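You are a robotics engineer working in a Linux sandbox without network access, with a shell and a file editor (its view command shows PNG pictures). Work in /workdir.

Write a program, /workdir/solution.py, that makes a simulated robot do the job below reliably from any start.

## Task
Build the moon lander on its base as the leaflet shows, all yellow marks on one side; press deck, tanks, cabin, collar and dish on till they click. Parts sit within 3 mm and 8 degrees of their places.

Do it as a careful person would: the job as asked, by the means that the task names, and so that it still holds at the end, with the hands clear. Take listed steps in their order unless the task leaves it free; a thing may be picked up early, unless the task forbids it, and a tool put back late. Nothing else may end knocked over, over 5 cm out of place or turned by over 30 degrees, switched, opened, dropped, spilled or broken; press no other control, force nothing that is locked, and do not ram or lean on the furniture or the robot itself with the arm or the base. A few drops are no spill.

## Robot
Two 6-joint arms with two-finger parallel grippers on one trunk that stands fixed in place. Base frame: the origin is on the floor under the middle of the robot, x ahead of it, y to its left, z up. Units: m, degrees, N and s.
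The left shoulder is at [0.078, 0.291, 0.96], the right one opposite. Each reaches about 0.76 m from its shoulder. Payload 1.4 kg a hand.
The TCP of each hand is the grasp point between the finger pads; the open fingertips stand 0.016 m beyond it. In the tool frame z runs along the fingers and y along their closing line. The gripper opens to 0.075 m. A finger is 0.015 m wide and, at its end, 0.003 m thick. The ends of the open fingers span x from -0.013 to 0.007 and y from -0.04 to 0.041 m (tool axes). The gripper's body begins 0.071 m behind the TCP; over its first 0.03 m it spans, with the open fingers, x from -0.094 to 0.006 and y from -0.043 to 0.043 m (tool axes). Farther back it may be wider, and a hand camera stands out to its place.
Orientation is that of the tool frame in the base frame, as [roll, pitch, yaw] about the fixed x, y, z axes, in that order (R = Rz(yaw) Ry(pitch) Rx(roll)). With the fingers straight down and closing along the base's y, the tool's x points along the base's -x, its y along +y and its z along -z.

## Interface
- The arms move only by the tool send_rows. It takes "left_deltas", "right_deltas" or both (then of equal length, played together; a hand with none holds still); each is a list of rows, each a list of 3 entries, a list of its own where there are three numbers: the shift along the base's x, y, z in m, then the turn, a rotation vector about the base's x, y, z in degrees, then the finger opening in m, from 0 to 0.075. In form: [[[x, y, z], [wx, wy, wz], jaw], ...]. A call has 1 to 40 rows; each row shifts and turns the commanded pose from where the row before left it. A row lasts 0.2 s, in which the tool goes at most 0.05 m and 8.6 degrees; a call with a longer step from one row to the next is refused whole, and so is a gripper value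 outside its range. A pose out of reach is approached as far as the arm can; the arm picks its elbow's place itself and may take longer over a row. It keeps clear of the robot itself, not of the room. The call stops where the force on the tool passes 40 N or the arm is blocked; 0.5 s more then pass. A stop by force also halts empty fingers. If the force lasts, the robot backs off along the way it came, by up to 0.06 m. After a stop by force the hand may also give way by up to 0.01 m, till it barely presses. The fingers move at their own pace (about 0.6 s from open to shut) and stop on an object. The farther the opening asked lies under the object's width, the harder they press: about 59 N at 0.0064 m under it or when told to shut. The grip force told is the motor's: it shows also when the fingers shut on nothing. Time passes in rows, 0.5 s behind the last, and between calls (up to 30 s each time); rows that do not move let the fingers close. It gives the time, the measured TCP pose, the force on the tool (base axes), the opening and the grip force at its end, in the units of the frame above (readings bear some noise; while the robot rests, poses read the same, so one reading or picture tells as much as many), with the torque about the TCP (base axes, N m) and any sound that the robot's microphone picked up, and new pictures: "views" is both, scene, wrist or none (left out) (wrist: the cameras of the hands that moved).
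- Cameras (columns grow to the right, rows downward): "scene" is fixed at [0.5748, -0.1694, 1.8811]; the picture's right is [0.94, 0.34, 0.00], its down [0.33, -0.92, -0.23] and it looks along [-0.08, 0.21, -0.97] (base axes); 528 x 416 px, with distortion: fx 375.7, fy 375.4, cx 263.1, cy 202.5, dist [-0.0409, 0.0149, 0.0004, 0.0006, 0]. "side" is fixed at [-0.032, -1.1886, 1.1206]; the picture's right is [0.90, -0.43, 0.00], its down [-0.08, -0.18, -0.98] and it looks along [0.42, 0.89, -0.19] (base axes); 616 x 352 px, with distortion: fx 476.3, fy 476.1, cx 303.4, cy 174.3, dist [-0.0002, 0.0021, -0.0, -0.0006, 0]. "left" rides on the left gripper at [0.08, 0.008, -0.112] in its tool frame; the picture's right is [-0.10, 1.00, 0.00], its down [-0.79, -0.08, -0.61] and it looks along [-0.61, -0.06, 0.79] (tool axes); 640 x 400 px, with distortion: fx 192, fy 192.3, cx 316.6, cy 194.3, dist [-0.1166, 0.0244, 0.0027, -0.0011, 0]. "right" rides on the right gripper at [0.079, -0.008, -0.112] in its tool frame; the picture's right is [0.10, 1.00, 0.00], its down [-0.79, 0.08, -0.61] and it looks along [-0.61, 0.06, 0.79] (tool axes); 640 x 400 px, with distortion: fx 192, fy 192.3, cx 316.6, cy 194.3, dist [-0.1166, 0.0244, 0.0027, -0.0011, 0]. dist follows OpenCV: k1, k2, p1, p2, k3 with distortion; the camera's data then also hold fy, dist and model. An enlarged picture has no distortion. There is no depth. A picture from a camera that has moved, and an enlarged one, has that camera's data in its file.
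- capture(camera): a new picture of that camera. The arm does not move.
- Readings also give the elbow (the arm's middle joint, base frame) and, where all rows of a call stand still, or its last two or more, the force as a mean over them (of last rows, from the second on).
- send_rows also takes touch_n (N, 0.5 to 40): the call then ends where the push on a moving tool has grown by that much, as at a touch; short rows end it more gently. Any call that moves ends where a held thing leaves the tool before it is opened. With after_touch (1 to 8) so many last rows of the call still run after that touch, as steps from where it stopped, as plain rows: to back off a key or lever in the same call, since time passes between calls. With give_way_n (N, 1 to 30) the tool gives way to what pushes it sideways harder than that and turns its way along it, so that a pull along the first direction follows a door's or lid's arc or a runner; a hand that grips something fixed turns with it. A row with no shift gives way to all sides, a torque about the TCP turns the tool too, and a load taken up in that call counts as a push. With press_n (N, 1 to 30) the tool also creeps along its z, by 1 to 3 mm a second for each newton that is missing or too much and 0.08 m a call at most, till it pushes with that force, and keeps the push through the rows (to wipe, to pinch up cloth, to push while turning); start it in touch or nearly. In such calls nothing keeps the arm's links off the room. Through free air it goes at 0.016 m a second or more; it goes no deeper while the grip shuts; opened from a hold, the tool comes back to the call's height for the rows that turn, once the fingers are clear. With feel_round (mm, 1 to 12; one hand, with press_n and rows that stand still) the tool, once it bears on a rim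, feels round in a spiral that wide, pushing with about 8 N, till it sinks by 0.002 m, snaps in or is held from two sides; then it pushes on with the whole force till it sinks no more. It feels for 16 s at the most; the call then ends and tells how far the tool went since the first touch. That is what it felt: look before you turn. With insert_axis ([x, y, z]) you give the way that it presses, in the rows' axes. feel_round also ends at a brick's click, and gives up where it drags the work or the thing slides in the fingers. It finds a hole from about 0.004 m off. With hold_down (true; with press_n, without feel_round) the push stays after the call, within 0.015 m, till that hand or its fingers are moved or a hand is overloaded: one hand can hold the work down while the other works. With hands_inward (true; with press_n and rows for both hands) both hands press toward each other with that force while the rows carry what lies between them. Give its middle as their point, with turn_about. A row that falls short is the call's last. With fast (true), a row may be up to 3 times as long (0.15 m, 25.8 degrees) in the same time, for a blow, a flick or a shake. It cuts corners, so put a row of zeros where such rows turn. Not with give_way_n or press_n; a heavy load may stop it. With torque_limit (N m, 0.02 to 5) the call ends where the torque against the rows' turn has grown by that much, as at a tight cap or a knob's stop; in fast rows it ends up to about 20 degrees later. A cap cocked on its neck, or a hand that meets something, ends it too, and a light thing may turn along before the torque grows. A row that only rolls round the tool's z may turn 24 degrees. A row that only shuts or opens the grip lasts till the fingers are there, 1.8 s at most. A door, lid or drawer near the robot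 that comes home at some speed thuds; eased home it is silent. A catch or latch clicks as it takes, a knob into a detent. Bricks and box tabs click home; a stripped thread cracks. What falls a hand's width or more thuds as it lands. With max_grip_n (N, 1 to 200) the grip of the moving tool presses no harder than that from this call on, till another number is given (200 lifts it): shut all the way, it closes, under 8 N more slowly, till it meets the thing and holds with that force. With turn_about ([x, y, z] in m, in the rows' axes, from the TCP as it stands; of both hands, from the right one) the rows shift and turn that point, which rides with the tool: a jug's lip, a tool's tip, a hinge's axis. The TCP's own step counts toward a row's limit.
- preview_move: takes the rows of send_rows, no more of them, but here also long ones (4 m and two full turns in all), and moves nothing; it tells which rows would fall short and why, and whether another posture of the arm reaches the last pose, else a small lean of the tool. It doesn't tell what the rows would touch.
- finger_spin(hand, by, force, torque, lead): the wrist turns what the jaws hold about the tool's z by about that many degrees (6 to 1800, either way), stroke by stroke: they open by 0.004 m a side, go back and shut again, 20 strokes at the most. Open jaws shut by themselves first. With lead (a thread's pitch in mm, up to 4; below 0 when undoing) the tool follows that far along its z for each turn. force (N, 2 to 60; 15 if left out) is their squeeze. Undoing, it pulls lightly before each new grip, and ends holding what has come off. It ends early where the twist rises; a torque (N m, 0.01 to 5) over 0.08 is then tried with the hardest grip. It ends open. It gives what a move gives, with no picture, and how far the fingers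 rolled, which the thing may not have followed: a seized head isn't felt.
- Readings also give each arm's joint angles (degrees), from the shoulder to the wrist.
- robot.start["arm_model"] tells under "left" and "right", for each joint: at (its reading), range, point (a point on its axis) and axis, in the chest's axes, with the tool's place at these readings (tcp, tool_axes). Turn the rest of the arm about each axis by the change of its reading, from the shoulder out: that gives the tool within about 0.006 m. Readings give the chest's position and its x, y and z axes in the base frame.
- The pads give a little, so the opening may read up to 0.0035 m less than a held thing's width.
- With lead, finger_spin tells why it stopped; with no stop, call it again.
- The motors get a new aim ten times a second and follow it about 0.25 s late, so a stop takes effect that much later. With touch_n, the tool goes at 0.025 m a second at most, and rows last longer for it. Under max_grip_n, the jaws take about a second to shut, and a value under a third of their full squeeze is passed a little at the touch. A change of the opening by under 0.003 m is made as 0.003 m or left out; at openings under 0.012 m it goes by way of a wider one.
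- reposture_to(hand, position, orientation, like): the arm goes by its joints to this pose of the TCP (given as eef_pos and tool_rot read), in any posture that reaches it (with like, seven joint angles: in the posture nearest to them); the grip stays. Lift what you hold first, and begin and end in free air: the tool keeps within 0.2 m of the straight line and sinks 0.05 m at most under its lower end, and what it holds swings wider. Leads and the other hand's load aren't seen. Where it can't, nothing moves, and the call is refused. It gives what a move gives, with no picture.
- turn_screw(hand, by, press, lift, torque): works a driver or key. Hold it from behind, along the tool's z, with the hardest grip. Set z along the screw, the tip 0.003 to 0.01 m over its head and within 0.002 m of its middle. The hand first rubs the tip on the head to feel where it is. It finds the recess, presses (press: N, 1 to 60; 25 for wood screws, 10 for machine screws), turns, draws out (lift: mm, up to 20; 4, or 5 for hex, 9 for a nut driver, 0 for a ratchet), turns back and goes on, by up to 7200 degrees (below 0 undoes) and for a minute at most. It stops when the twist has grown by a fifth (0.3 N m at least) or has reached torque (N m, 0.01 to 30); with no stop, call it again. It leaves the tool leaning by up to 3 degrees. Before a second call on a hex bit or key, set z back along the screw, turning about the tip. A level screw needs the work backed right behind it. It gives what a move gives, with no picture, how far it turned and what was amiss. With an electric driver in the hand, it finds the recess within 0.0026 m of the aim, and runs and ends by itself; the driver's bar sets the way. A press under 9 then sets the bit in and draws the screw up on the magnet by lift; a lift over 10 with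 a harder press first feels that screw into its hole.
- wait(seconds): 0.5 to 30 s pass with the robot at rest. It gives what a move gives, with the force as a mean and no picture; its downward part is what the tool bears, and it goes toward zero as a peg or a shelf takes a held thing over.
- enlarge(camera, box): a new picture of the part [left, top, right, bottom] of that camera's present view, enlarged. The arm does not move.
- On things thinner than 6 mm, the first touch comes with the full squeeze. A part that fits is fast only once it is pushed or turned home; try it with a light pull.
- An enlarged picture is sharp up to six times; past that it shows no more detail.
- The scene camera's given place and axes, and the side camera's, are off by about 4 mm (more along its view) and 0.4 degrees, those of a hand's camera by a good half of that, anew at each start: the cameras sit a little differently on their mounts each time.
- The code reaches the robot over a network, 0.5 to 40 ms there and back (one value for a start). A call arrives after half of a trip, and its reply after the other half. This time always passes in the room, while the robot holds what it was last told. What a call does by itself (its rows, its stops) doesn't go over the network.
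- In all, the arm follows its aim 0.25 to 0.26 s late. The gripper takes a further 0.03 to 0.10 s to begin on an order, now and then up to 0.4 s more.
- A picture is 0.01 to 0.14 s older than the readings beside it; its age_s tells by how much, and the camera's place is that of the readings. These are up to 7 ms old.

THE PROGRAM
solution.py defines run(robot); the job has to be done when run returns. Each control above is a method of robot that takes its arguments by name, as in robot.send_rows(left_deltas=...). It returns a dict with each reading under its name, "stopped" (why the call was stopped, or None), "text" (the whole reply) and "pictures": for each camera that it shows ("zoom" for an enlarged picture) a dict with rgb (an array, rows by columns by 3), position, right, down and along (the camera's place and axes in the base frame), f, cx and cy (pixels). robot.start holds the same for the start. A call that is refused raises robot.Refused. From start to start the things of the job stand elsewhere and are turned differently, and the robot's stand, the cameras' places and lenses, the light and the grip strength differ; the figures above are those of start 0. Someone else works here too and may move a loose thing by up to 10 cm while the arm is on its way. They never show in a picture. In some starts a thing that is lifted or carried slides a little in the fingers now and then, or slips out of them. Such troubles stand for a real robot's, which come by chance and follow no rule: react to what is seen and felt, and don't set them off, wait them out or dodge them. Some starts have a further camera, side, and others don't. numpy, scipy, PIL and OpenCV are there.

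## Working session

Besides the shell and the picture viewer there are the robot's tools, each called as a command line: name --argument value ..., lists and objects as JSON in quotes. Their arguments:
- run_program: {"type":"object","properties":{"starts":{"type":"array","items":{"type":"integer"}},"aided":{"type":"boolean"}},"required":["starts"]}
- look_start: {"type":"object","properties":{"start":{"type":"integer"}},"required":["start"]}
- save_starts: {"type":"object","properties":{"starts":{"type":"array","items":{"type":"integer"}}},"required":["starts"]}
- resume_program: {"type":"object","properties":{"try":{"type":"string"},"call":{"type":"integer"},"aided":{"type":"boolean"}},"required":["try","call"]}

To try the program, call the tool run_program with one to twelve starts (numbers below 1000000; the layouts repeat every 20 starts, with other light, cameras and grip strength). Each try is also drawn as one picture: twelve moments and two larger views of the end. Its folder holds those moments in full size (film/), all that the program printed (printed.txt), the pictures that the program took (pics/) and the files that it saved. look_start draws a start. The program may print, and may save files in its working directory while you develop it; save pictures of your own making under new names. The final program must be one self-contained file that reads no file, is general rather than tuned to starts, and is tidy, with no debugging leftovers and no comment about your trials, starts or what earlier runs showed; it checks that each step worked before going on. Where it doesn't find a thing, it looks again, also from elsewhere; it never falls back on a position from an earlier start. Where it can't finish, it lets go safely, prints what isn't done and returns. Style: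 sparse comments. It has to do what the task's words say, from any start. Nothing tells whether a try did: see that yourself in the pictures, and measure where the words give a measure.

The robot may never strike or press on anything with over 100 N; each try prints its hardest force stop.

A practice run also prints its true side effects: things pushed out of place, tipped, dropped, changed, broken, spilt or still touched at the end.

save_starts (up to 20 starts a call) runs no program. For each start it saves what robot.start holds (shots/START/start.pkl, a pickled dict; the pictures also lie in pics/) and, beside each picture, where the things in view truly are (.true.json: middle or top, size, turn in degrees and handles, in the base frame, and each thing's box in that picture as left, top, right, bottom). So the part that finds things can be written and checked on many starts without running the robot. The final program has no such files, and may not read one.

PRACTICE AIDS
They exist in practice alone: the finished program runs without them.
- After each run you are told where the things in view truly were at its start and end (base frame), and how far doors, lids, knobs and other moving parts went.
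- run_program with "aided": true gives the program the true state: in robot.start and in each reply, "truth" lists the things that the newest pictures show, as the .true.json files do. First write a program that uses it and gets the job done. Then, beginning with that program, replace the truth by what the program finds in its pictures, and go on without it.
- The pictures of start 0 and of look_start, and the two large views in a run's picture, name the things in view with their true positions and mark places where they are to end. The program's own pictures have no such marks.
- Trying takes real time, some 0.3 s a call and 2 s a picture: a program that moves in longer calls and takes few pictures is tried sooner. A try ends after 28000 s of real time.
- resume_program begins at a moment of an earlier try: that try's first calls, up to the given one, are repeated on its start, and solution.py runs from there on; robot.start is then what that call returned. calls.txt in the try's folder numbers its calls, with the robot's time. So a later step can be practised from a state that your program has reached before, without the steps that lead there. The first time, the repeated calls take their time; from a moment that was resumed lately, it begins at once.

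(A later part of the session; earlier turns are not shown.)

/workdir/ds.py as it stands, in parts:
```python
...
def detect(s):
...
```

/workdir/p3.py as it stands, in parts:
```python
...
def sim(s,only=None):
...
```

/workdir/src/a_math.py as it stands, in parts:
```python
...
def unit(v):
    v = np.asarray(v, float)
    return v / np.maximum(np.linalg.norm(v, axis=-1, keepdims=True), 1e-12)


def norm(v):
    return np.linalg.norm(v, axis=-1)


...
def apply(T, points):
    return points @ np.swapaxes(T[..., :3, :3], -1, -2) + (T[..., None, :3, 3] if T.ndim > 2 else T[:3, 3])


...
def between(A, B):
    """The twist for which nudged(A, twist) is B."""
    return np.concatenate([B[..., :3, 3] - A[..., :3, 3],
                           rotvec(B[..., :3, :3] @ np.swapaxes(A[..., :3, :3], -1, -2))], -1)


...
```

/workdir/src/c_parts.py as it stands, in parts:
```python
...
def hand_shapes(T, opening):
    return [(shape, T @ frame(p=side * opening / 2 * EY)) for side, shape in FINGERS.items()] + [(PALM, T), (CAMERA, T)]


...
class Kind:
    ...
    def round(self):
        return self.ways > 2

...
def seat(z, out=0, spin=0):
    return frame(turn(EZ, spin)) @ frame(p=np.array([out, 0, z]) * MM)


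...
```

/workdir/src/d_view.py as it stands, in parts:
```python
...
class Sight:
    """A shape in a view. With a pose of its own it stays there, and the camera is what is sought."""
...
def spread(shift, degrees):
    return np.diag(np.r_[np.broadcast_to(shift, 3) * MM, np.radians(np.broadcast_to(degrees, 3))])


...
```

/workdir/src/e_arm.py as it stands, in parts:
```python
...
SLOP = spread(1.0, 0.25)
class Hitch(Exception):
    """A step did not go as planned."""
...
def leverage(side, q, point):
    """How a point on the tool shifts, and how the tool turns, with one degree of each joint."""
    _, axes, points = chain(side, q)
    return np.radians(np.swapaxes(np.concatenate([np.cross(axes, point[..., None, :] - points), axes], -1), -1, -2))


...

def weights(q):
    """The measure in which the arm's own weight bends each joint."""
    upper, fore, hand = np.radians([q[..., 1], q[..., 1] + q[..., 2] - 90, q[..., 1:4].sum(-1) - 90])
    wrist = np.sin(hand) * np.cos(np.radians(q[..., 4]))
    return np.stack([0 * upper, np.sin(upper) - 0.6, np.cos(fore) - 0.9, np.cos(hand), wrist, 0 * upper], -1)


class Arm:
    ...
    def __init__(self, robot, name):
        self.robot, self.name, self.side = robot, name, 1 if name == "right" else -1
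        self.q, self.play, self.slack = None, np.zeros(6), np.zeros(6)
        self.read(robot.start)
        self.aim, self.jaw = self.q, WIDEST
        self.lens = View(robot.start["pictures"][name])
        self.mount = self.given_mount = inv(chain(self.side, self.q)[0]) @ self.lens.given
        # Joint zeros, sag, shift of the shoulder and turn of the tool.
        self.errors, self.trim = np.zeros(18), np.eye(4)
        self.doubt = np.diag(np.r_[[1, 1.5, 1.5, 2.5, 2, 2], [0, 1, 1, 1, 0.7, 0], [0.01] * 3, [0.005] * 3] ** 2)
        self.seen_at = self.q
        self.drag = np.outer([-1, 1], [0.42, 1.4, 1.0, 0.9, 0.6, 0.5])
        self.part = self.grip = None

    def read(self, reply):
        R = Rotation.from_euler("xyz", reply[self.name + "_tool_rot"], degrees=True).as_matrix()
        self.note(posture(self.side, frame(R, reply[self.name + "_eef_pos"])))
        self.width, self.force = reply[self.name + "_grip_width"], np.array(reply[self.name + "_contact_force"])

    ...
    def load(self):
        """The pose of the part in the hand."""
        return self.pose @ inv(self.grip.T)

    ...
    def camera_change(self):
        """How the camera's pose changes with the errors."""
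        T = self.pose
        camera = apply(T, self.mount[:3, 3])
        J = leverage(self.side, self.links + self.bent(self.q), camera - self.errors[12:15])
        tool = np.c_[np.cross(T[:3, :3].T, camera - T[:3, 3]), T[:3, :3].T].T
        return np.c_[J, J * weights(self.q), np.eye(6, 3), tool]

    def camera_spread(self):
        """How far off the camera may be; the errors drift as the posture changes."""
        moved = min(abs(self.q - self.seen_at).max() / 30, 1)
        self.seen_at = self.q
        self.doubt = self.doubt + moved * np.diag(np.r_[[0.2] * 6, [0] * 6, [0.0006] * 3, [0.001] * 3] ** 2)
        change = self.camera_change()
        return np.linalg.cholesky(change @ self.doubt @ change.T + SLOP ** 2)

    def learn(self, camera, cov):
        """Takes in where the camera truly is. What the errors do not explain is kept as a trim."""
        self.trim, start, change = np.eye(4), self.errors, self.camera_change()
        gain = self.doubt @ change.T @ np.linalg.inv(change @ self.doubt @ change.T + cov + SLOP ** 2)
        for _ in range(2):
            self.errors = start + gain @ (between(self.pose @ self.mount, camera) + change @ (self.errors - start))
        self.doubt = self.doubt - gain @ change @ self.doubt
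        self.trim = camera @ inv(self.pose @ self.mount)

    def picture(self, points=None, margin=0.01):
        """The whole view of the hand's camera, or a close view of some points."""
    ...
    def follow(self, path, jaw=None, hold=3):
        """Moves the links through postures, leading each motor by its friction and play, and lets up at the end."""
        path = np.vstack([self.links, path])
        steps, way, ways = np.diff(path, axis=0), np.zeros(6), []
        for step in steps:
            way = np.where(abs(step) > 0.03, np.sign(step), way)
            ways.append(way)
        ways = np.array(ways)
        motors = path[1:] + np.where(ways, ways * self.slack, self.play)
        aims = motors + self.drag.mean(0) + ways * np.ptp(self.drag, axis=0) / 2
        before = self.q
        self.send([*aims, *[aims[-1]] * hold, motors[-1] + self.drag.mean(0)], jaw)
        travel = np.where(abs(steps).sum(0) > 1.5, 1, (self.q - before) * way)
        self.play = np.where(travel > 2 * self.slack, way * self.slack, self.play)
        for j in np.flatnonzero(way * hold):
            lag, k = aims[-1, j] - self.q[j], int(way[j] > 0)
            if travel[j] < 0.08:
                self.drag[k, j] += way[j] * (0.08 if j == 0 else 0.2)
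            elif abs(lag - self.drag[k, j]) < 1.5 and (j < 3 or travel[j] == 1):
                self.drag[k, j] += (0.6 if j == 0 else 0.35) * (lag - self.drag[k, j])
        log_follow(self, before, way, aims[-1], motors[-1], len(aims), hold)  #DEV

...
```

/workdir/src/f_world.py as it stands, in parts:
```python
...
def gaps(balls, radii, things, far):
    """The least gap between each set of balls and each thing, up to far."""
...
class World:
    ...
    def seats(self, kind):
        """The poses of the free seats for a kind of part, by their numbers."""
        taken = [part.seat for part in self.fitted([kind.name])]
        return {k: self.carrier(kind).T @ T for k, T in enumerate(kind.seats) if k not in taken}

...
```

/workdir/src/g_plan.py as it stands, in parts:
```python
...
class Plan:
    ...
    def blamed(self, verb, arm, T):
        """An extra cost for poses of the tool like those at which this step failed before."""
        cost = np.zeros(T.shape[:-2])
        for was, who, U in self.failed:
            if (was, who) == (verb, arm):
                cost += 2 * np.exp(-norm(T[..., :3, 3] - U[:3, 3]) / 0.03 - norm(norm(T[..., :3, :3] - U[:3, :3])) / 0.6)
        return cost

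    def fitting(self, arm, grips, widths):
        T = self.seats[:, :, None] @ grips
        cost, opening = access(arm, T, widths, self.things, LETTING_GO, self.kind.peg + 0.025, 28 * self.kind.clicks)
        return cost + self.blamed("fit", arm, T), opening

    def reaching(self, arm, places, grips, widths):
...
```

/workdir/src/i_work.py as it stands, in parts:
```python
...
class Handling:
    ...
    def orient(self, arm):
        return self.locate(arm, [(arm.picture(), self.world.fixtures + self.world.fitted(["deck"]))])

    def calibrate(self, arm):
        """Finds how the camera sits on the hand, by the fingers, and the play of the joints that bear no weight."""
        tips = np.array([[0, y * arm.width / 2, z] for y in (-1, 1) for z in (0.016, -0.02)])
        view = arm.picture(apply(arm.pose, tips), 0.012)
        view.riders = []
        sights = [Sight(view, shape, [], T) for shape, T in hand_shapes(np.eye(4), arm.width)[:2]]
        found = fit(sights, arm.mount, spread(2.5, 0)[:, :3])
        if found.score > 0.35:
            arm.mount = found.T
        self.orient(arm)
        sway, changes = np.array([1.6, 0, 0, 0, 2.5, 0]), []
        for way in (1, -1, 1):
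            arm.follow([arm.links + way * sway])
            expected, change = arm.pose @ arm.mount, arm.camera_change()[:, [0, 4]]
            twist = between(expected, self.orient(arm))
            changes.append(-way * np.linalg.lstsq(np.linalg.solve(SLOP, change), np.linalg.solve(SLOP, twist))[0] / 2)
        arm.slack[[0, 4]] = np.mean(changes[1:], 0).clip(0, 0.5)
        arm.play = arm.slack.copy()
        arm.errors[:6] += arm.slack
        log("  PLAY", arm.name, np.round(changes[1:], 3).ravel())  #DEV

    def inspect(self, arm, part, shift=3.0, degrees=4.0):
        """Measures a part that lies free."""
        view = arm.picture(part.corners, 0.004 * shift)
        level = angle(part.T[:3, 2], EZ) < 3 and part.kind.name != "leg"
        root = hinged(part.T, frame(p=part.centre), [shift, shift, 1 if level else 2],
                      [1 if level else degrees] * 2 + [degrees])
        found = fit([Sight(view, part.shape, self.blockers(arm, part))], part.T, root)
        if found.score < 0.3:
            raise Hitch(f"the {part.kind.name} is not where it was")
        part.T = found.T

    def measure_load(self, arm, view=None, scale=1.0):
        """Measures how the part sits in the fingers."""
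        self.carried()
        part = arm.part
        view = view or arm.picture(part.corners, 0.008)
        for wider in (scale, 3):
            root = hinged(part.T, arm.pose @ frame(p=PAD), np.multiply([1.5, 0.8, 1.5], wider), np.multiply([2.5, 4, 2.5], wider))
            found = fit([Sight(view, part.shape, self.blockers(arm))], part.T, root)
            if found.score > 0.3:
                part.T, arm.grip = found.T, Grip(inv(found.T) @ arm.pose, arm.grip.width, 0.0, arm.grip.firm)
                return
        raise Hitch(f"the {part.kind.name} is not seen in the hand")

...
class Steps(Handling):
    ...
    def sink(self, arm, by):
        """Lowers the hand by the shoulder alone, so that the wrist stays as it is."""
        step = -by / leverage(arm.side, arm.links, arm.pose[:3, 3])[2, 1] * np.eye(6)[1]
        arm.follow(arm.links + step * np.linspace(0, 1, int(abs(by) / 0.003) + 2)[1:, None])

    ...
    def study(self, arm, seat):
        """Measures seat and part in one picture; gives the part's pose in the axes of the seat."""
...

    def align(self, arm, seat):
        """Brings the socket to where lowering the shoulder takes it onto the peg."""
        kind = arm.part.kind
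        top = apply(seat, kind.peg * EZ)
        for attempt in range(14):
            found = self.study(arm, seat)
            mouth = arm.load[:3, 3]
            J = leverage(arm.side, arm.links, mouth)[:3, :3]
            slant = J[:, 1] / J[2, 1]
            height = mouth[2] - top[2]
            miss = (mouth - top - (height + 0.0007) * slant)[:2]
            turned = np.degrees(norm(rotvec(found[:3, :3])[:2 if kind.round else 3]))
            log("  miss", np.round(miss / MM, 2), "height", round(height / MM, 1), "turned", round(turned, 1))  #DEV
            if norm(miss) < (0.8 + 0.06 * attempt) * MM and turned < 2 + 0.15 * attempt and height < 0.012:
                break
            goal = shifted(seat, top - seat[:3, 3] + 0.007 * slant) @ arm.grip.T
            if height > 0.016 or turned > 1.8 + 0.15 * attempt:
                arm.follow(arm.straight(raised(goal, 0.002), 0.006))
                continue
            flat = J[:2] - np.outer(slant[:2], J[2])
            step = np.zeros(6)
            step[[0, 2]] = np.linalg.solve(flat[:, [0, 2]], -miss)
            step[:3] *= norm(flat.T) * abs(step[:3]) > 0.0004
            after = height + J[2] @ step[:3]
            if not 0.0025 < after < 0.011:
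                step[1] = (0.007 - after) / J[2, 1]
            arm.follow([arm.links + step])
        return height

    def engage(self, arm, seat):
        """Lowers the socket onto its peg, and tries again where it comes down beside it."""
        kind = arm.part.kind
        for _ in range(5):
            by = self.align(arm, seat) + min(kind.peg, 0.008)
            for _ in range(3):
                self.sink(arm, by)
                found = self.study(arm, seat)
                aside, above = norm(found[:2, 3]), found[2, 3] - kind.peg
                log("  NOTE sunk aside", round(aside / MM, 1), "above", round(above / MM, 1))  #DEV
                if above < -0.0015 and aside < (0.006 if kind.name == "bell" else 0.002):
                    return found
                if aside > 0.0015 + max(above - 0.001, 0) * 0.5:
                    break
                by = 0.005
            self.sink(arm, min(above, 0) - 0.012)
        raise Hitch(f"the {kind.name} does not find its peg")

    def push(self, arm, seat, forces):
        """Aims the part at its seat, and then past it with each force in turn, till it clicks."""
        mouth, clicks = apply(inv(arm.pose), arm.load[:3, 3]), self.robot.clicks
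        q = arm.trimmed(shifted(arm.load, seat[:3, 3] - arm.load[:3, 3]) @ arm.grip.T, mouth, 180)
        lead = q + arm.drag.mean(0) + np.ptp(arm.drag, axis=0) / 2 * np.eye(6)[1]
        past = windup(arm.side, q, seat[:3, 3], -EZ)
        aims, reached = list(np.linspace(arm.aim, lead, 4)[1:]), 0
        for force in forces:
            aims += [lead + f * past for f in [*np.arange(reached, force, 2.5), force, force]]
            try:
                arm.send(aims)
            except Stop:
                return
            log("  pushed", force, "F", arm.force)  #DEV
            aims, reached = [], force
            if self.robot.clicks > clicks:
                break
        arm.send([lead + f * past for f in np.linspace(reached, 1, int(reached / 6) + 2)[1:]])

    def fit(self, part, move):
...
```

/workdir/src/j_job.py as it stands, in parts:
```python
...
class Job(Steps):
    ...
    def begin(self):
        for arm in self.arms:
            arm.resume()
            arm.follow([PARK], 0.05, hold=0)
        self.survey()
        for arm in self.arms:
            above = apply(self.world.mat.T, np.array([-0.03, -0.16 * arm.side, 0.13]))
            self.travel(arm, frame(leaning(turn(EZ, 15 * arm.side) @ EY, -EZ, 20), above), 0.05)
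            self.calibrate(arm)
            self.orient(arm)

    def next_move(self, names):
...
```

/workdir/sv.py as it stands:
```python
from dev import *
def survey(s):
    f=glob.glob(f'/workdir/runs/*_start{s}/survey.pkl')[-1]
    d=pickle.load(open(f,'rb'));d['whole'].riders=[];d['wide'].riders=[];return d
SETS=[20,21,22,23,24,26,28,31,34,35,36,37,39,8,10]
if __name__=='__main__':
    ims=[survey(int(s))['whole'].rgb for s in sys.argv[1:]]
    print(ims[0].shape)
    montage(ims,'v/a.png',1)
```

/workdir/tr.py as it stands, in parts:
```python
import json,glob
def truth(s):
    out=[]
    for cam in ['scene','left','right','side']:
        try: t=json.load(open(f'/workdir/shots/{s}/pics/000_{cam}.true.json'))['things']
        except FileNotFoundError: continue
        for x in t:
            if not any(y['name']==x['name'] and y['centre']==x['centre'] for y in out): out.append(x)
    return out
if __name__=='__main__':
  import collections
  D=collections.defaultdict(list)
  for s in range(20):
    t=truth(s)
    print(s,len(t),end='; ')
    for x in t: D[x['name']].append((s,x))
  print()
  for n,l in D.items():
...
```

```bash
cd /workdir; python - <<'E'
p='src/e_arm.py';s=open(p).read()
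s=s.replace('''        self.q, self.play, self.slack = None, np.zeros(6), np.zeros(6)
''','''        self.q, self.play, self.slack = None, np.zeros(6), np.array([0.08, 0, 0, 0, 0.03, 0])
        self.way = self.way_seen = np.zeros(6)
''')
s=s.replace('''        moved = min(abs(self.q - self.seen_at).max() / 30, 1)
        self.seen_at = self.q
        self.doubt = self.doubt + moved * np.diag(np.r_[[0.2] * 6, [0] * 6, [0.0006] * 3, [0.001] * 3] ** 2)
        change = self.camera_change()
        return np.linalg.cholesky(change @ self.doubt @ change.T + SLOP ** 2)
''','''        self.moved, self.seen_at = min(abs(self.q - self.seen_at).max() / 30, 1), self.q
        self.doubt = self.doubt + self.moved * np.diag(np.r_[[0.2] * 6, [0] * 6, [0.0006] * 3, [0.001] * 3] ** 2)
        change = self.camera_change()
        return np.linalg.cholesky(change @ self.doubt @ change.T + SLOP ** 2)

    def learn_play(self, camera):
        """The play of the first joint shows in a small move back."""
        if self.way[0] * self.way_seen[0] < 0 and self.moved < 0.12:
            sway = self.camera_change()[:3, 0]
            excess = self.way[0] * between(self.pose @ self.mount, camera)[:3] @ sway / (sway @ sway)
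            self.slack[0] = np.clip(self.slack[0] - 0.35 * excess, 0, 0.3)
            self.play[0] = self.way[0] * self.slack[0]
            log("  play", round(excess, 2), round(self.slack[0], 2))  #DEV
        self.way_seen = self.way
''')
s=s.replace('''        self.seen_at = self.q
        self.drag''','''        self.seen_at, self.moved = self.q, 1
        self.drag''')
s=s.replace('''        self.trim, start, change = np.eye(4), self.errors, self.camera_change()
''','''        self.learn_play(camera)
        self.trim, start, change = np.eye(4), self.errors, self.camera_change()
''')
s=s.replace('''        self.play = np.where(travel > 2 * self.slack, way * self.slack, self.play)
''','''        self.play = np.where(travel > 2 * self.slack, way * self.slack, self.play)
        self.way = np.where(travel > 0.15, way, np.where(travel > 0.04, self.way * (way == self.way), self.way))
''')
s=s.replace('''def weights(q):''','''def sliding(side, q, point):
    """Which way, and how readily, a point on the tool slides when it is lowered onto something: the wrist gives."""
    J = leverage(side, q, point)[:3, 3:]
    give = unit(J @ J[2])
    return give * give[2] * [1, 1, 0]


def weights(q):''')
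open(p,'w').write(s)

p='src/i_work.py';s=open(p).read()
a=s.index('        """Finds how the camera sits on the hand, by the fingers, and the play');b=s.index('    def inspect(')
s=s[:a]+'''        """Finds how the camera sits on the hand, by the fingers."""
        tips = np.array([[0, y * arm.width / 2, z] for y in (-1, 1) for z in (0.016, -0.02)])
        view = arm.picture(apply(arm.pose, tips), 0.012)
        view.riders = []
        sights = [Sight(view, shape, [], T) for shape, T in hand_shapes(np.eye(4), arm.width)[:2]]
        found = fit(sights, arm.mount, spread(2.5, 0)[:, :3])
        if found.score > 0.35:
            arm.mount = found.T
        self.orient(arm)

'''+s[b:]
s=s.replace('''            if found.score > 0.3:
                part.T, arm.grip''','''            if found.count < 25:
                return
            if found.score > 0.3:
                part.T, arm.grip''')
s=s.replace('''    def align(self, arm, seat):
        """Brings the socket to where lowering the shoulder takes it onto the peg."""
        kind = arm.part.kind
        top = apply(seat, kind.peg * EZ)
''','''    def align(self, arm, seat, aside):
        """Brings the socket to where lowering the shoulder takes it onto the peg, or a little aside."""
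        kind = arm.part.kind
        top = apply(seat, kind.peg * EZ) + aside
''')
a=s.index('    def engage(');b=s.index('    def push(')
s=s[:a]+'''    def engage(self, arm, seat):
        """Lowers the socket onto its peg. It is aimed short, as the wrist lets it slide on till it drops in."""
        kind = arm.part.kind
        slide = sliding(arm.side, arm.links, arm.load[:3, 3])
        for extra in (0, 1.2, -1.2, 0, 2.2, -2.2):
            by = self.align(arm, seat, -(2.8 * slide + extra * unit(slide)) * MM) + min(kind.peg, 0.008)
            for step in range(4):
                if step % 2 and above < 0.0022 and norm(aside) < 0.002:
                    self.push(arm, seat, (6,))
                else:
                    self.sink(arm, by)
                found = self.study(arm, seat)
                aside, above = seat[:3, :2] @ found[:2, 3], found[2, 3] - kind.peg
                log("  NOTE sunk", step, "along", round(aside @ unit(slide) / MM, 1), "across", round(np.cross(aside, unit(slide))[2] / MM, 1), "above", round(above / MM, 1), "slide", round(norm(slide), 2))  #DEV
                if above < -0.0015 and norm(aside) < (0.006 if kind.name == "bell" else 0.0027):
                    return found
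                coming = np.clip(aside @ unit(slide), -0.007 * norm(slide), 0) * unit(slide)
                if norm(aside - coming) > 0.0018 + max(above - 0.001, 0) * 0.5:
                    break
                by = max(above, 0) + 0.007
            self.sink(arm, min(above, 0) - 0.012)
        raise Hitch(f"the {kind.name} does not find its peg")

'''+s[b:]
open(p,'w').write(s)

p='src/j_job.py';s=open(p).read()
s=s.replace('''            self.calibrate(arm)
            self.orient(arm)
''','''            self.calibrate(arm)
''')
open(p,'w').write(s)

p='src/g_plan.py';s=open(p).read()
s=s.replace('''        return cost + self.blamed("fit", arm, T), opening
''','''        live = np.isfinite(cost)
        eyes, mouths = apply(T[live], arm.mount[:3, 3][None]), np.broadcast_to(self.seats[:, :, None], T.shape)[live][:, None, :3, 3]
        sights = mouths + (eyes - mouths) * np.linspace(0.12, 1, 16)[:, None] + (self.kind.peg + 0.002) * EZ
        cost[live] += 5 * (gaps(sights, np.zeros(16), self.things, 0.002) < 0.002).any(1)
        return cost + self.blamed("fit", arm, T), opening
''')
open(p,'w').write(s)
E
time (python p3.py "[20,21,22,28]" leg > o1.txt & python p3.py "[23,24,36,37]" leg > o2.txt; wait); cat o1.txt o2.txt
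```

```text
20 [0.54 0.1 ] le91:pR8-sR-pR-fR0/50 le91:pR11-sR-pL-fL0/50 le92:pR7-hL-fL0/23(9s) le98:pR8-hL-fL2/23
21 [ 0.5  -0.04] le92:pR10-sR-pR-fR0/50 le91:pR10-sR-pL-fL0/50 le91:pR8-hL-fL0/29 le92:pR11-hL-fL5/35
22 [0.6  0.04] le91:pR9-sR-pR-fR0/50 le92:pR10-sR-pL-fL0/50 le92:pR13-hL-fL5/45
28 [ 0.45 -0.  ] le92:pR13-hL-fL1/16 le92:pR8-hL-fL0/23
23 [ 0.6  -0.01] le91:pR10-sR-pR-fR0/50 le92:pR9-hL-fL0/40(9s) le91:pR16-hL-fL0/45 le92:pR16-hL-hR-fR0/40
24 [0.6 0.1] le93:pR9-sR-pR-fR0/50 le93:pR9-sR-pL-fL0/50 le98:pR14-hL-fL5/50
36 [0.61 0.  ] le92:pR7-hL-fL0/29 le92:pR14-hL-fL0/45 le85:pR15-hL-fL5/50
37 [ 0.46 -0.  ] le94:pL11-sL-pL-fL0/50 le91:pR13-hL-fL0/23 le92:pR6-hL-fL1/16 le92:pR6-hL-fL0/23
real	0m28.104s
user	0m52.985s
sys	0m1.175s
```

```bash
cd /workdir; cat > mem.py <<'E'
import resource
m=lambda:resource.getrusage(0).ru_maxrss//1024
from ds import *
print('import',m());detect(21);print('detect',m())
E
python mem.py; python - <<'E'
import resource
m=lambda:resource.getrusage(0).ru_maxrss//1024
from p3 import *
print(m());sim(22);print(m())
E
free -m
```

```text
import 89
21 n 16 time 23 []
detect 440
88
22 [0.6  0.04] le91:pR9-sR-pR-fR0/50 le92:pR10-sR-pL-fL0/50 le92:pR13-hL-fL5/45(9s) wh0:pL6-fL5/45 wi0:pL8-hR-fR1/90 wi0:pR8-hL-fL1/90
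144
               total        used        free      shared  buff/cache   available
Mem:            3984         359        3492          13         361        3625
Swap:              0           0           0
```

run_program --starts '[28,21,22,30,37,39]'

```text
start 28: the program ran to its end; ended at 915 s after 662 calls; force stops 0; side effects: none; picture: runs/015_start28/film.png
truly, at the start (base frame, m): engine bell middle [0.281, 0.077, 0.766], turned 78.0 degrees; landing leg middle [0.513, -0.228, 0.783], turned -120.0 degrees; landing leg middle [0.386, -0.255, 0.758], turned -79.0 degrees; landing leg middle [0.515, -0.294, 0.783], turned -180.0 degrees; landing leg middle [0.514, -0.384, 0.754], turned -122.0 degrees; solar wing middle [0.417, -0.17, 0.756], turned -80.0 degrees; solar wing middle [0.292, -0.024, 0.756], turned 122.0 degrees; moon rover middle [0.31, -0.278, 0.758], turned -42.0 degrees; descent deck middle [0.485, 0.195, 0.774], turned -90.0 degrees; orange lander tank middle [0.4, 0.376, 0.763], turned -49.0 degrees; orange lander tank middle [0.319, 0.263, 0.763], turned 124.0 degrees; white lander tank middle [0.346, 0.45, 0.754], turned 3.0 degrees; white lander tank middle [0.29, 0.217, 0.763], turned 167.0 degrees; crew cabin middle [0.589, 0.447, 0.763], turned -5.0 degrees; docking collar middle [0.324, -0.356, 0.759], turned 15.0 degrees; dish antenna middle [0.39, -0.396, 0.761], turned -141.0 degrees
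truly, at the end (base frame, m): engine bell middle [0.451, 0.0, 0.79], turned -160.0 degrees; landing leg middle [0.4, -0.051, 0.799], turned -134.0 degrees; landing leg middle [0.502, -0.051, 0.799], turned -45.0 degrees; landing leg middle [0.399, 0.05, 0.799], turned 138.0 degrees; landing leg middle [0.501, 0.051, 0.799], turned 46.0 degrees; solar wing middle [0.451, -0.077, 0.86], turned -90.0 degrees; solar wing middle [0.45, 0.077, 0.86], turned 90.0 degrees; moon rover middle [0.374, 0.0, 0.774], turned -90.0 degrees; descent deck middle [0.451, 0.0, 0.833], turned -90.0 degrees; orange lander tank middle [0.45, 0.04, 0.833], turned 5.0 degrees; orange lander tank middle [0.451, -0.04, 0.833], turned 139.0 degrees; white lander tank middle [0.491, 0.0, 0.833], turned -13.0 degrees; white lander tank middle [0.411, 0.0, 0.833], turned 136.0 degrees; crew cabin middle [0.451, 0.0, 0.873], turned -90.0 degrees; docking collar middle [0.451, 0.0, 0.9], turned 27.0 degrees; dish antenna middle [0.451, 0.0, 0.916], turned -128.0 degrees
Trying again: the orange tank does not go home

start 21: the program ran to its end; ended at 881 s after 676 calls; force stops 0; side effects: lander leg1 is still touched; picture: runs/015_start21/film.png
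truly, at the start (base frame, m): engine bell middle [0.347, 0.05, 0.766], turned 9.0 degrees; landing leg middle [0.555, -0.252, 0.758], turned -144.0 degrees; landing leg middle [0.582, -0.46, 0.754], turned 174.0 degrees; landing leg middle [0.415, -0.346, 0.758], turned 31.0 degrees; landing leg middle [0.353, -0.305, 0.758], turned -69.0 degrees; solar wing middle [0.441, -0.212, 0.756], turned -138.0 degrees; solar wing middle [0.337, -0.225, 0.756], turned -112.0 degrees; moon rover middle [0.348, -0.405, 0.758], turned -57.0 degrees; descent deck middle [0.535, 0.145, 0.774], turned -90.0 degrees; orange lander tank middle [0.491, 0.388, 0.754], turned 39.0 degrees; orange lander tank middle [0.32, 0.207, 0.763], turned -66.0 degrees; white lander tank middle [0.556, 0.266, 0.763], turned -86.0 degrees; white lander tank middle [0.41, 0.213, 0.763], turned -176.0 degrees; crew cabin middle [0.58, 0.376, 0.77], turned -105.0 degrees; docking collar middle [0.48, -0.458, 0.756], turned 68.0 degrees; dish antenna middle [0.52, -0.301, 0.761], turned 4.0 degrees
truly, at the end (base frame, m): engine bell middle [0.5, -0.051, 0.79], turned -100.0 degrees; landing leg middle [0.451, 0.001, 0.799], turned 131.0 degrees; landing leg middle [0.547, -0.102, 0.816], turned -45.0 degrees; landing leg middle [0.45, -0.101, 0.799], turned -136.0 degrees; landing leg middle [0.551, 0.001, 0.799], turned 46.0 degrees; solar wing middle [0.441, -0.212, 0.756], turned -138.0 degrees; solar wing middle [0.337, -0.225, 0.756], turned -112.0 degrees; moon rover middle [0.423, -0.05, 0.774], turned -90.0 degrees; descent deck middle [0.5, -0.05, 0.833], turned -90.0 degrees; orange lander tank middle [0.491, 0.388, 0.754], turned 39.0 degrees; orange lander tank middle [0.32, 0.207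, 0.763], turned -66.0 degrees; white lander tank middle [0.556, 0.266, 0.763], turned -86.0 degrees; white lander tank middle [0.41, 0.213, 0.763], turned -176.0 degrees; crew cabin middle [0.58, 0.376, 0.77], turned -105.0 degrees; docking collar middle [0.48, -0.458, 0.756], turned 69.0 degrees; dish antenna middle [0.52, -0.301, 0.761], turned 4.0 degrees
Trying again: the bell is not where it was
Trying again: the leg does not find its peg
Trying again: the right arm cannot reach

start 22: the program ran to its end; ended at 1039 s after 796 calls; force stops 0; side effects: lander wing1 is still touched; picture: runs/015_start22/film.png
truly, at the start (base frame, m): engine bell middle [0.422, 0.117, 0.766], turned 92.0 degrees; landing leg middle [0.665, -0.148, 0.783], turned -180.0 degrees; landing leg middle [0.654, -0.206, 0.758], turned -151.0 degrees; landing leg middle [0.602, -0.311, 0.758], turned -84.0 degrees; landing leg middle [0.456, -0.241, 0.758], turned 72.0 degrees; solar wing middle [0.534, -0.095, 0.756], turned -17.0 degrees; solar wing middle [0.429, -0.038, 0.756], turned 87.0 degrees; moon rover middle [0.467, -0.309, 0.758], turned 17.0 degrees; descent deck middle [0.635, 0.245, 0.774], turned -90.0 degrees; orange lander tank middle [0.608, 0.422, 0.763], turned 8.0 degrees; orange lander tank middle [0.515, 0.263, 0.763], turned 1.0 degrees; white lander tank middle [0.414, 0.44, 0.763], turned 107.0 degrees; white lander tank middle [0.411, 0.269, 0.763], turned 100.0 degrees; crew cabin middle [0.469, 0.357, 0.772], turned -155.0 degrees; docking collar middle [0.54, -0.216, 0.759], turned -129.0 degrees; dish antenna middle [0.548, -0.343, 0.761], turned 120.0 degrees
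truly, at the end (base frame, m): engine bell middle [0.6, 0.05, 0.79], turned -160.0 degrees; landing leg middle [0.55, 0.0, 0.799], turned -135.0 degrees; landing leg middle [0.651, 0.0, 0.799], turned -45.0 degrees; landing leg middle [0.651, 0.101, 0.799], turned 45.0 degrees; landing leg middle [0.551, 0.102, 0.799], turned 130.0 degrees; solar wing middle [0.535, -0.095, 0.756], turned -17.0 degrees; solar wing middle [0.597, 0.13, 0.886], turned 88.0 degrees; moon rover middle [0.524, 0.05, 0.774], turned 90.0 degrees; descent deck middle [0.601, 0.05, 0.833], turned -90.0 degrees; orange lander tank middle [0.6, 0.09, 0.833], turned 26.0 degrees; orange lander tank middle [0.601, 0.01, 0.833], turned 56.0 degrees; white lander tank middle [0.561, 0.05, 0.833], turned 135.0 degrees; white lander tank middle [0.641, 0.05, 0.833], turned 102.0 degrees; crew cabin middle [0.601, 0.05, 0.873], turned -89.0 degrees; docking collar middle [0.54, -0.216, 0.759], turned -129.0 degrees; dish antenna middle [0.548, -0.343, 0.761], turned 120.0 degrees
Trying again: the left arm cannot reach
Trying again: the wing does not find its peg
Trying again: the wing does not find its peg

start 30: the program ran to its end; ended at 824 s after 588 calls; force stops 0; side effects: none; picture: runs/015_start30/film.png
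truly, at the start (base frame, m): engine bell middle [0.394, 0.144, 0.766], turned 147.0 degrees; landing leg middle [0.615, -0.198, 0.783], turned -180.0 degrees; landing leg middle [0.414, -0.182, 0.758], turned -98.0 degrees; landing leg middle [0.568, -0.255, 0.758], turned 20.0 degrees; landing leg middle [0.465, -0.408, 0.754], turned 51.0 degrees; solar wing middle [0.555, -0.141, 0.756], turned -2.0 degrees; solar wing middle [0.391, -0.04, 0.756], turned 78.0 degrees; moon rover middle [0.413, -0.298, 0.758], turned 113.0 degrees; descent deck middle [0.585, 0.195, 0.774], turned -90.0 degrees; orange lander tank middle [0.46, 0.396, 0.763], turned 123.0 degrees; orange lander tank middle [0.475, 0.235, 0.763], turned -90.0 degrees; white lander tank middle [0.391, 0.427, 0.754], turned -112.0 degrees; white lander tank middle [0.403, 0.223, 0.763], turned -102.0 degrees; crew cabin middle [0.575, 0.409, 0.771], turned -137.0 degrees; docking collar middle [0.591, -0.387, 0.759], turned -112.0 degrees; dish antenna middle [0.517, -0.272, 0.761], turned 86.0 degrees
truly, at the end (base frame, m): engine bell middle [0.55, 0.0, 0.79], turned -108.0 degrees; landing leg middle [0.5, -0.051, 0.799], turned -134.0 degrees; landing leg middle [0.601, 0.051, 0.799], turned 46.0 degrees; landing leg middle [0.5, 0.051, 0.799], turned 135.0 degrees; landing leg middle [0.601, -0.051, 0.799], turned -45.0 degrees; solar wing middle [0.555, -0.141, 0.756], turned -2.0 degrees; solar wing middle [0.391, -0.04, 0.756], turned 78.0 degrees; moon rover middle [0.473, 0.0, 0.774], turned 91.0 degrees; descent deck middle [0.55, 0.0, 0.833], turned -90.0 degrees; orange lander tank middle [0.55, 0.04, 0.833], turned -12.0 degrees; orange lander tank middle [0.551, -0.04,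 0.833], turned -36.0 degrees; white lander tank middle [0.59, 0.0, 0.833], turned 168.0 degrees; white lander tank middle [0.51, 0.0, 0.833], turned 2.0 degrees; crew cabin middle [0.55, 0.0, 0.873], turned -89.0 degrees; docking collar middle [0.591, -0.387, 0.759], turned -112.0 degrees; dish antenna middle [0.517, -0.272, 0.761], turned 86.0 degrees
Trying again: the white tank is not where it was
Trying again: the left arm cannot reach
Trying again: the left arm cannot reach

start 37: the program ran to its end; ended at 1011 s after 769 calls; force stops 0; side effects: none; picture: runs/015_start37/film.png
truly, at the start (base frame, m): engine bell middle [0.315, 0.145, 0.766], turned -90.0 degrees; landing leg middle [0.481, -0.333, 0.758], turned 163.0 degrees; landing leg middle [0.46, -0.255, 0.758], turned 17.0 degrees; landing leg middle [0.342, -0.208, 0.758], turned 132.0 degrees; landing leg middle [0.323, -0.293, 0.758], turned 61.0 degrees; solar wing middle [0.269, 0.018, 0.756], turned 75.0 degrees; solar wing middle [0.279, -0.104, 0.756], turned -129.0 degrees; moon rover middle [0.436, -0.197, 0.758], turned 119.0 degrees; descent deck middle [0.485, 0.195, 0.774], turned -90.0 degrees; orange lander tank middle [0.475, 0.474, 0.754], turned 114.0 degrees; orange lander tank middle [0.314, 0.255, 0.763], turned 26.0 degrees; white lander tank middle [0.371, 0.328, 0.763], turned 4.0 degrees; white lander tank middle [0.322, 0.209, 0.763], turned 3.0 degrees; crew cabin middle [0.507, 0.39, 0.772], turned 24.0 degrees; docking collar middle [0.364, -0.41, 0.756], turned 150.0 degrees; dish antenna middle [0.494, -0.427, 0.755], turned -159.0 degrees
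truly, at the end (base frame, m): engine bell middle [0.45, 0.0, 0.79], turned -67.0 degrees; landing leg middle [0.501, -0.051, 0.799], turned -45.0 degrees; landing leg middle [0.4, 0.05, 0.799], turned 135.0 degrees; landing leg middle [0.501, 0.05, 0.799], turned 46.0 degrees; landing leg middle [0.399, -0.05, 0.799], turned -137.0 degrees; solar wing middle [0.45, 0.077, 0.86], turned 90.0 degrees; solar wing middle [0.45, -0.077, 0.86], turned -90.0 degrees; moon rover middle [0.374, 0.0, 0.774], turned 89.0 degrees; descent deck middle [0.451, 0.0, 0.833], turned -90.0 degrees; orange lander tank middle [0.45, -0.04, 0.833], turned -56.0 degrees; orange lander tank middle [0.451, 0.04, 0.833], turned 35.0 degrees; white lander tank middle [0.491, 0.0, 0.833], turned -99.0 degrees; white lander tank middle [0.411, 0.0, 0.833], turned 115.0 degrees; crew cabin middle [0.451, 0.0, 0.873], turned -90.0 degrees; docking collar middle [0.451, 0.0, 0.9], turned -133.0 degrees; dish antenna middle [0.451, 0.0, 0.916], turned -54.0 degrees
Trying again: the left arm was stopped
Trying again: the orange tank does not find its peg

start 39: the program ran to its end; ended at 50 s after 36 calls; force stops 0; side effects: none; picture: runs/015_start39/film.png
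truly, at the start (base frame, m): engine bell middle [0.365, 0.045, 0.766], turned -90.0 degrees; landing leg middle [0.565, -0.298, 0.783], turned -180.0 degrees; landing leg middle [0.565, -0.346, 0.783], turned -180.0 degrees; landing leg middle [0.565, -0.394, 0.783], turned -180.0 degrees; landing leg middle [0.557, -0.5, 0.754], turned -5.0 degrees; solar wing middle [0.333, -0.282, 0.756], turned -103.0 degrees; solar wing middle [0.47, -0.279, 0.756], turned -73.0 degrees; moon rover middle [0.427, -0.397, 0.758], turned -163.0 degrees; descent deck middle [0.535, 0.095, 0.774], turned -90.0 degrees; orange lander tank middle [0.626, 0.223, 0.763], turned 105.0 degrees; orange lander tank middle [0.289, 0.094, 0.752], turned 89.0 degrees; white lander tank middle [0.317, 0.25, 0.763], turned -169.0 degrees; white lander tank middle [0.406, 0.13, 0.763], turned 13.0 degrees; crew cabin middle [0.39, 0.358, 0.763], turned -140.0 degrees; docking collar middle [0.379, -0.424, 0.759], turned 89.0 degrees; dish antenna middle [0.463, -0.474, 0.761], turned 44.0 degrees
truly, at the end (base frame, m): engine bell middle [0.365, 0.045, 0.766], turned -90.0 degrees; landing leg middle [0.565, -0.298, 0.783], turned -180.0 degrees; landing leg middle [0.565, -0.346, 0.783], turned -180.0 degrees; landing leg middle [0.565, -0.394, 0.783], turned -180.0 degrees; landing leg middle [0.557, -0.5, 0.754], turned -5.0 degrees; solar wing middle [0.333, -0.282, 0.756], turned -103.0 degrees; solar wing middle [0.47, -0.279, 0.756], turned -73.0 degrees; moon rover middle [0.427, -0.397, 0.758], turned -163.0 degrees; descent deck middle [0.535, 0.095, 0.774], turned -90.0 degrees; orange lander tank middle [0.626, 0.223, 0.763], turned 105.0 degrees; orange lander tank middle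 [0.289, 0.094, 0.752], turned 89.0 degrees; white lander tank middle [0.317, 0.25, 0.763], turned -169.0 degrees; white lander tank middle [0.406, 0.13, 0.763], turned 13.0 degrees; crew cabin middle [0.39, 0.358, 0.763], turned -140.0 degrees; docking collar middle [0.379, -0.424, 0.759], turned 89.0 degrees; dish antenna middle [0.463, -0.474, 0.761], turned 44.0 degrees
```

```bash
cd /workdir; tail -12 runs/015_start39/out.txt | cut -c1-200; grep -h 'HITCH\|cpu' runs/015*/out.txt | cut -c1-200; grep -h 'found' runs/015_start39/out.txt | cut -c1-150 | head
```

```text
    ~~~~~~~~~^^^^^^^^^^^^^^^^^
  File "/workdir/src/i_work.py", line 55, in park
    arm.follow(self.route(arm, PARK, arm.width), hold=0)
    ~~~~~~~~~~^^^^^^^^^^^^^^^^^^^^^^^^^^^^^^^^^^^^^^^^^^
  File "/workdir/src/e_arm.py", line 243, in follow
    self.send([*aims, *[aims[-1]] * hold, motors[-1] + self.drag.mean(0)], jaw)
    ~~~~~~~~~^^^^^^^^^^^^^^^^^^^^^^^^^^^^^^^^^^^^^^^^^^^^^^^^^^^^^^^^^^^^^^^^^^
  File "/workdir/src/e_arm.py", line 226, in send
    raise Stop(f"the {self.name} arm was stopped")
dev.Stop: the left arm was stopped

  49.9 cpu 30 real 118 MB 460
  51.8 HITCH inspect < pick < advance < build the bell is not where it was
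 745.0 HITCH engage < fit < advance < build the leg does not find its peg
 880.8 HITCH straight < align < engage < fit < advance < build the right arm cannot reach
 880.8 cpu 100 real 1524 MB 460
 691.6 HITCH straight < lift < fit < advance < build the left arm cannot reach
 948.8 HITCH engage < fit < advance < build the wing does not find its peg
1039.2 HITCH engage < fit < advance < build the wing does not find its peg
1039.2 cpu 95 real 1735 MB 460
 496.4 HITCH fit < advance < build the orange tank does not go home
 915.1 cpu 83 real 1524 MB 459
 566.6 HITCH inspect < pick < advance < build the white tank is not where it was
 753.1 HITCH straight < lift < fit < advance < build the left arm cannot reach
 823.6 HITCH straight < lift < fit < advance < build the left arm cannot reach
 823.6 cpu 91 real 1349 MB 459
 160.4 HITCH send < follow < lift < pick < advance < build the left arm was stopped
 780.8 HITCH engage < fit < advance < build the orange tank does not find its peg
1011.3 cpu 103 real 1627 MB 461
  49.9 cpu 30 real 118 MB 460
   8.6   found base 1.79 [0.81 0.98 0.  ] [1.17] [1.79]
   8.6   found rack 1.4 [0.74 0.67 0.  ] [0.66] [1.4]
   8.6   found deck 1.59 [0.7 0.9 0. ] [ 1.1  -0.04] [1.59]
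   8.6   found cabin 1.58 [0.71 0.87 0.  ] [ 0.95 -0.18] [1.58]
   8.6   found wing 1.81 [0.82 0.98 0.  ] [0.83 0.33 0.36 0.36 1.27 0.46 0.09 0.36 0.23 1.27 0.24 0.29] [1.81]
   8.6   found wing 1.78 [0.82 0.96 0.  ] [0.83 0.33 0.36 0.36 0.46 0.09 0.36 0.23 1.27 0.24 0.29] [1.78]
   8.6   found bell 1.46 [0.66 0.8  0.  ] [ 0.1   0.14  0.13  0.3   0.    0.04  0.89 -0.24 -0.12] [1.46]
   8.6   found dish 1.64 [0.67 0.97 0.  ] [-0.11  0.45  0.47  0.44  0.2   1.08  0.23  0.77  0.43  0.57] [1.64]
   8.6   found orange tank 1.42 [0.76 0.66 0.  ] [-0.31 -0.32  0.79  0.11  0.11  0.11 -0.18 -0.33 -0.21 -0.09 -0.22 -0.3  -0.16  0.7 ] [1.42, 1.36]
   8.6   found orange tank 1.36 [0.72 0.64 0.  ] [-0.31 -0.32  0.11  0.11  0.11 -0.18 -0.33 -0.21 -0.09 -0.22 -0.3  -0.16  0.7 ] [1.36]
```

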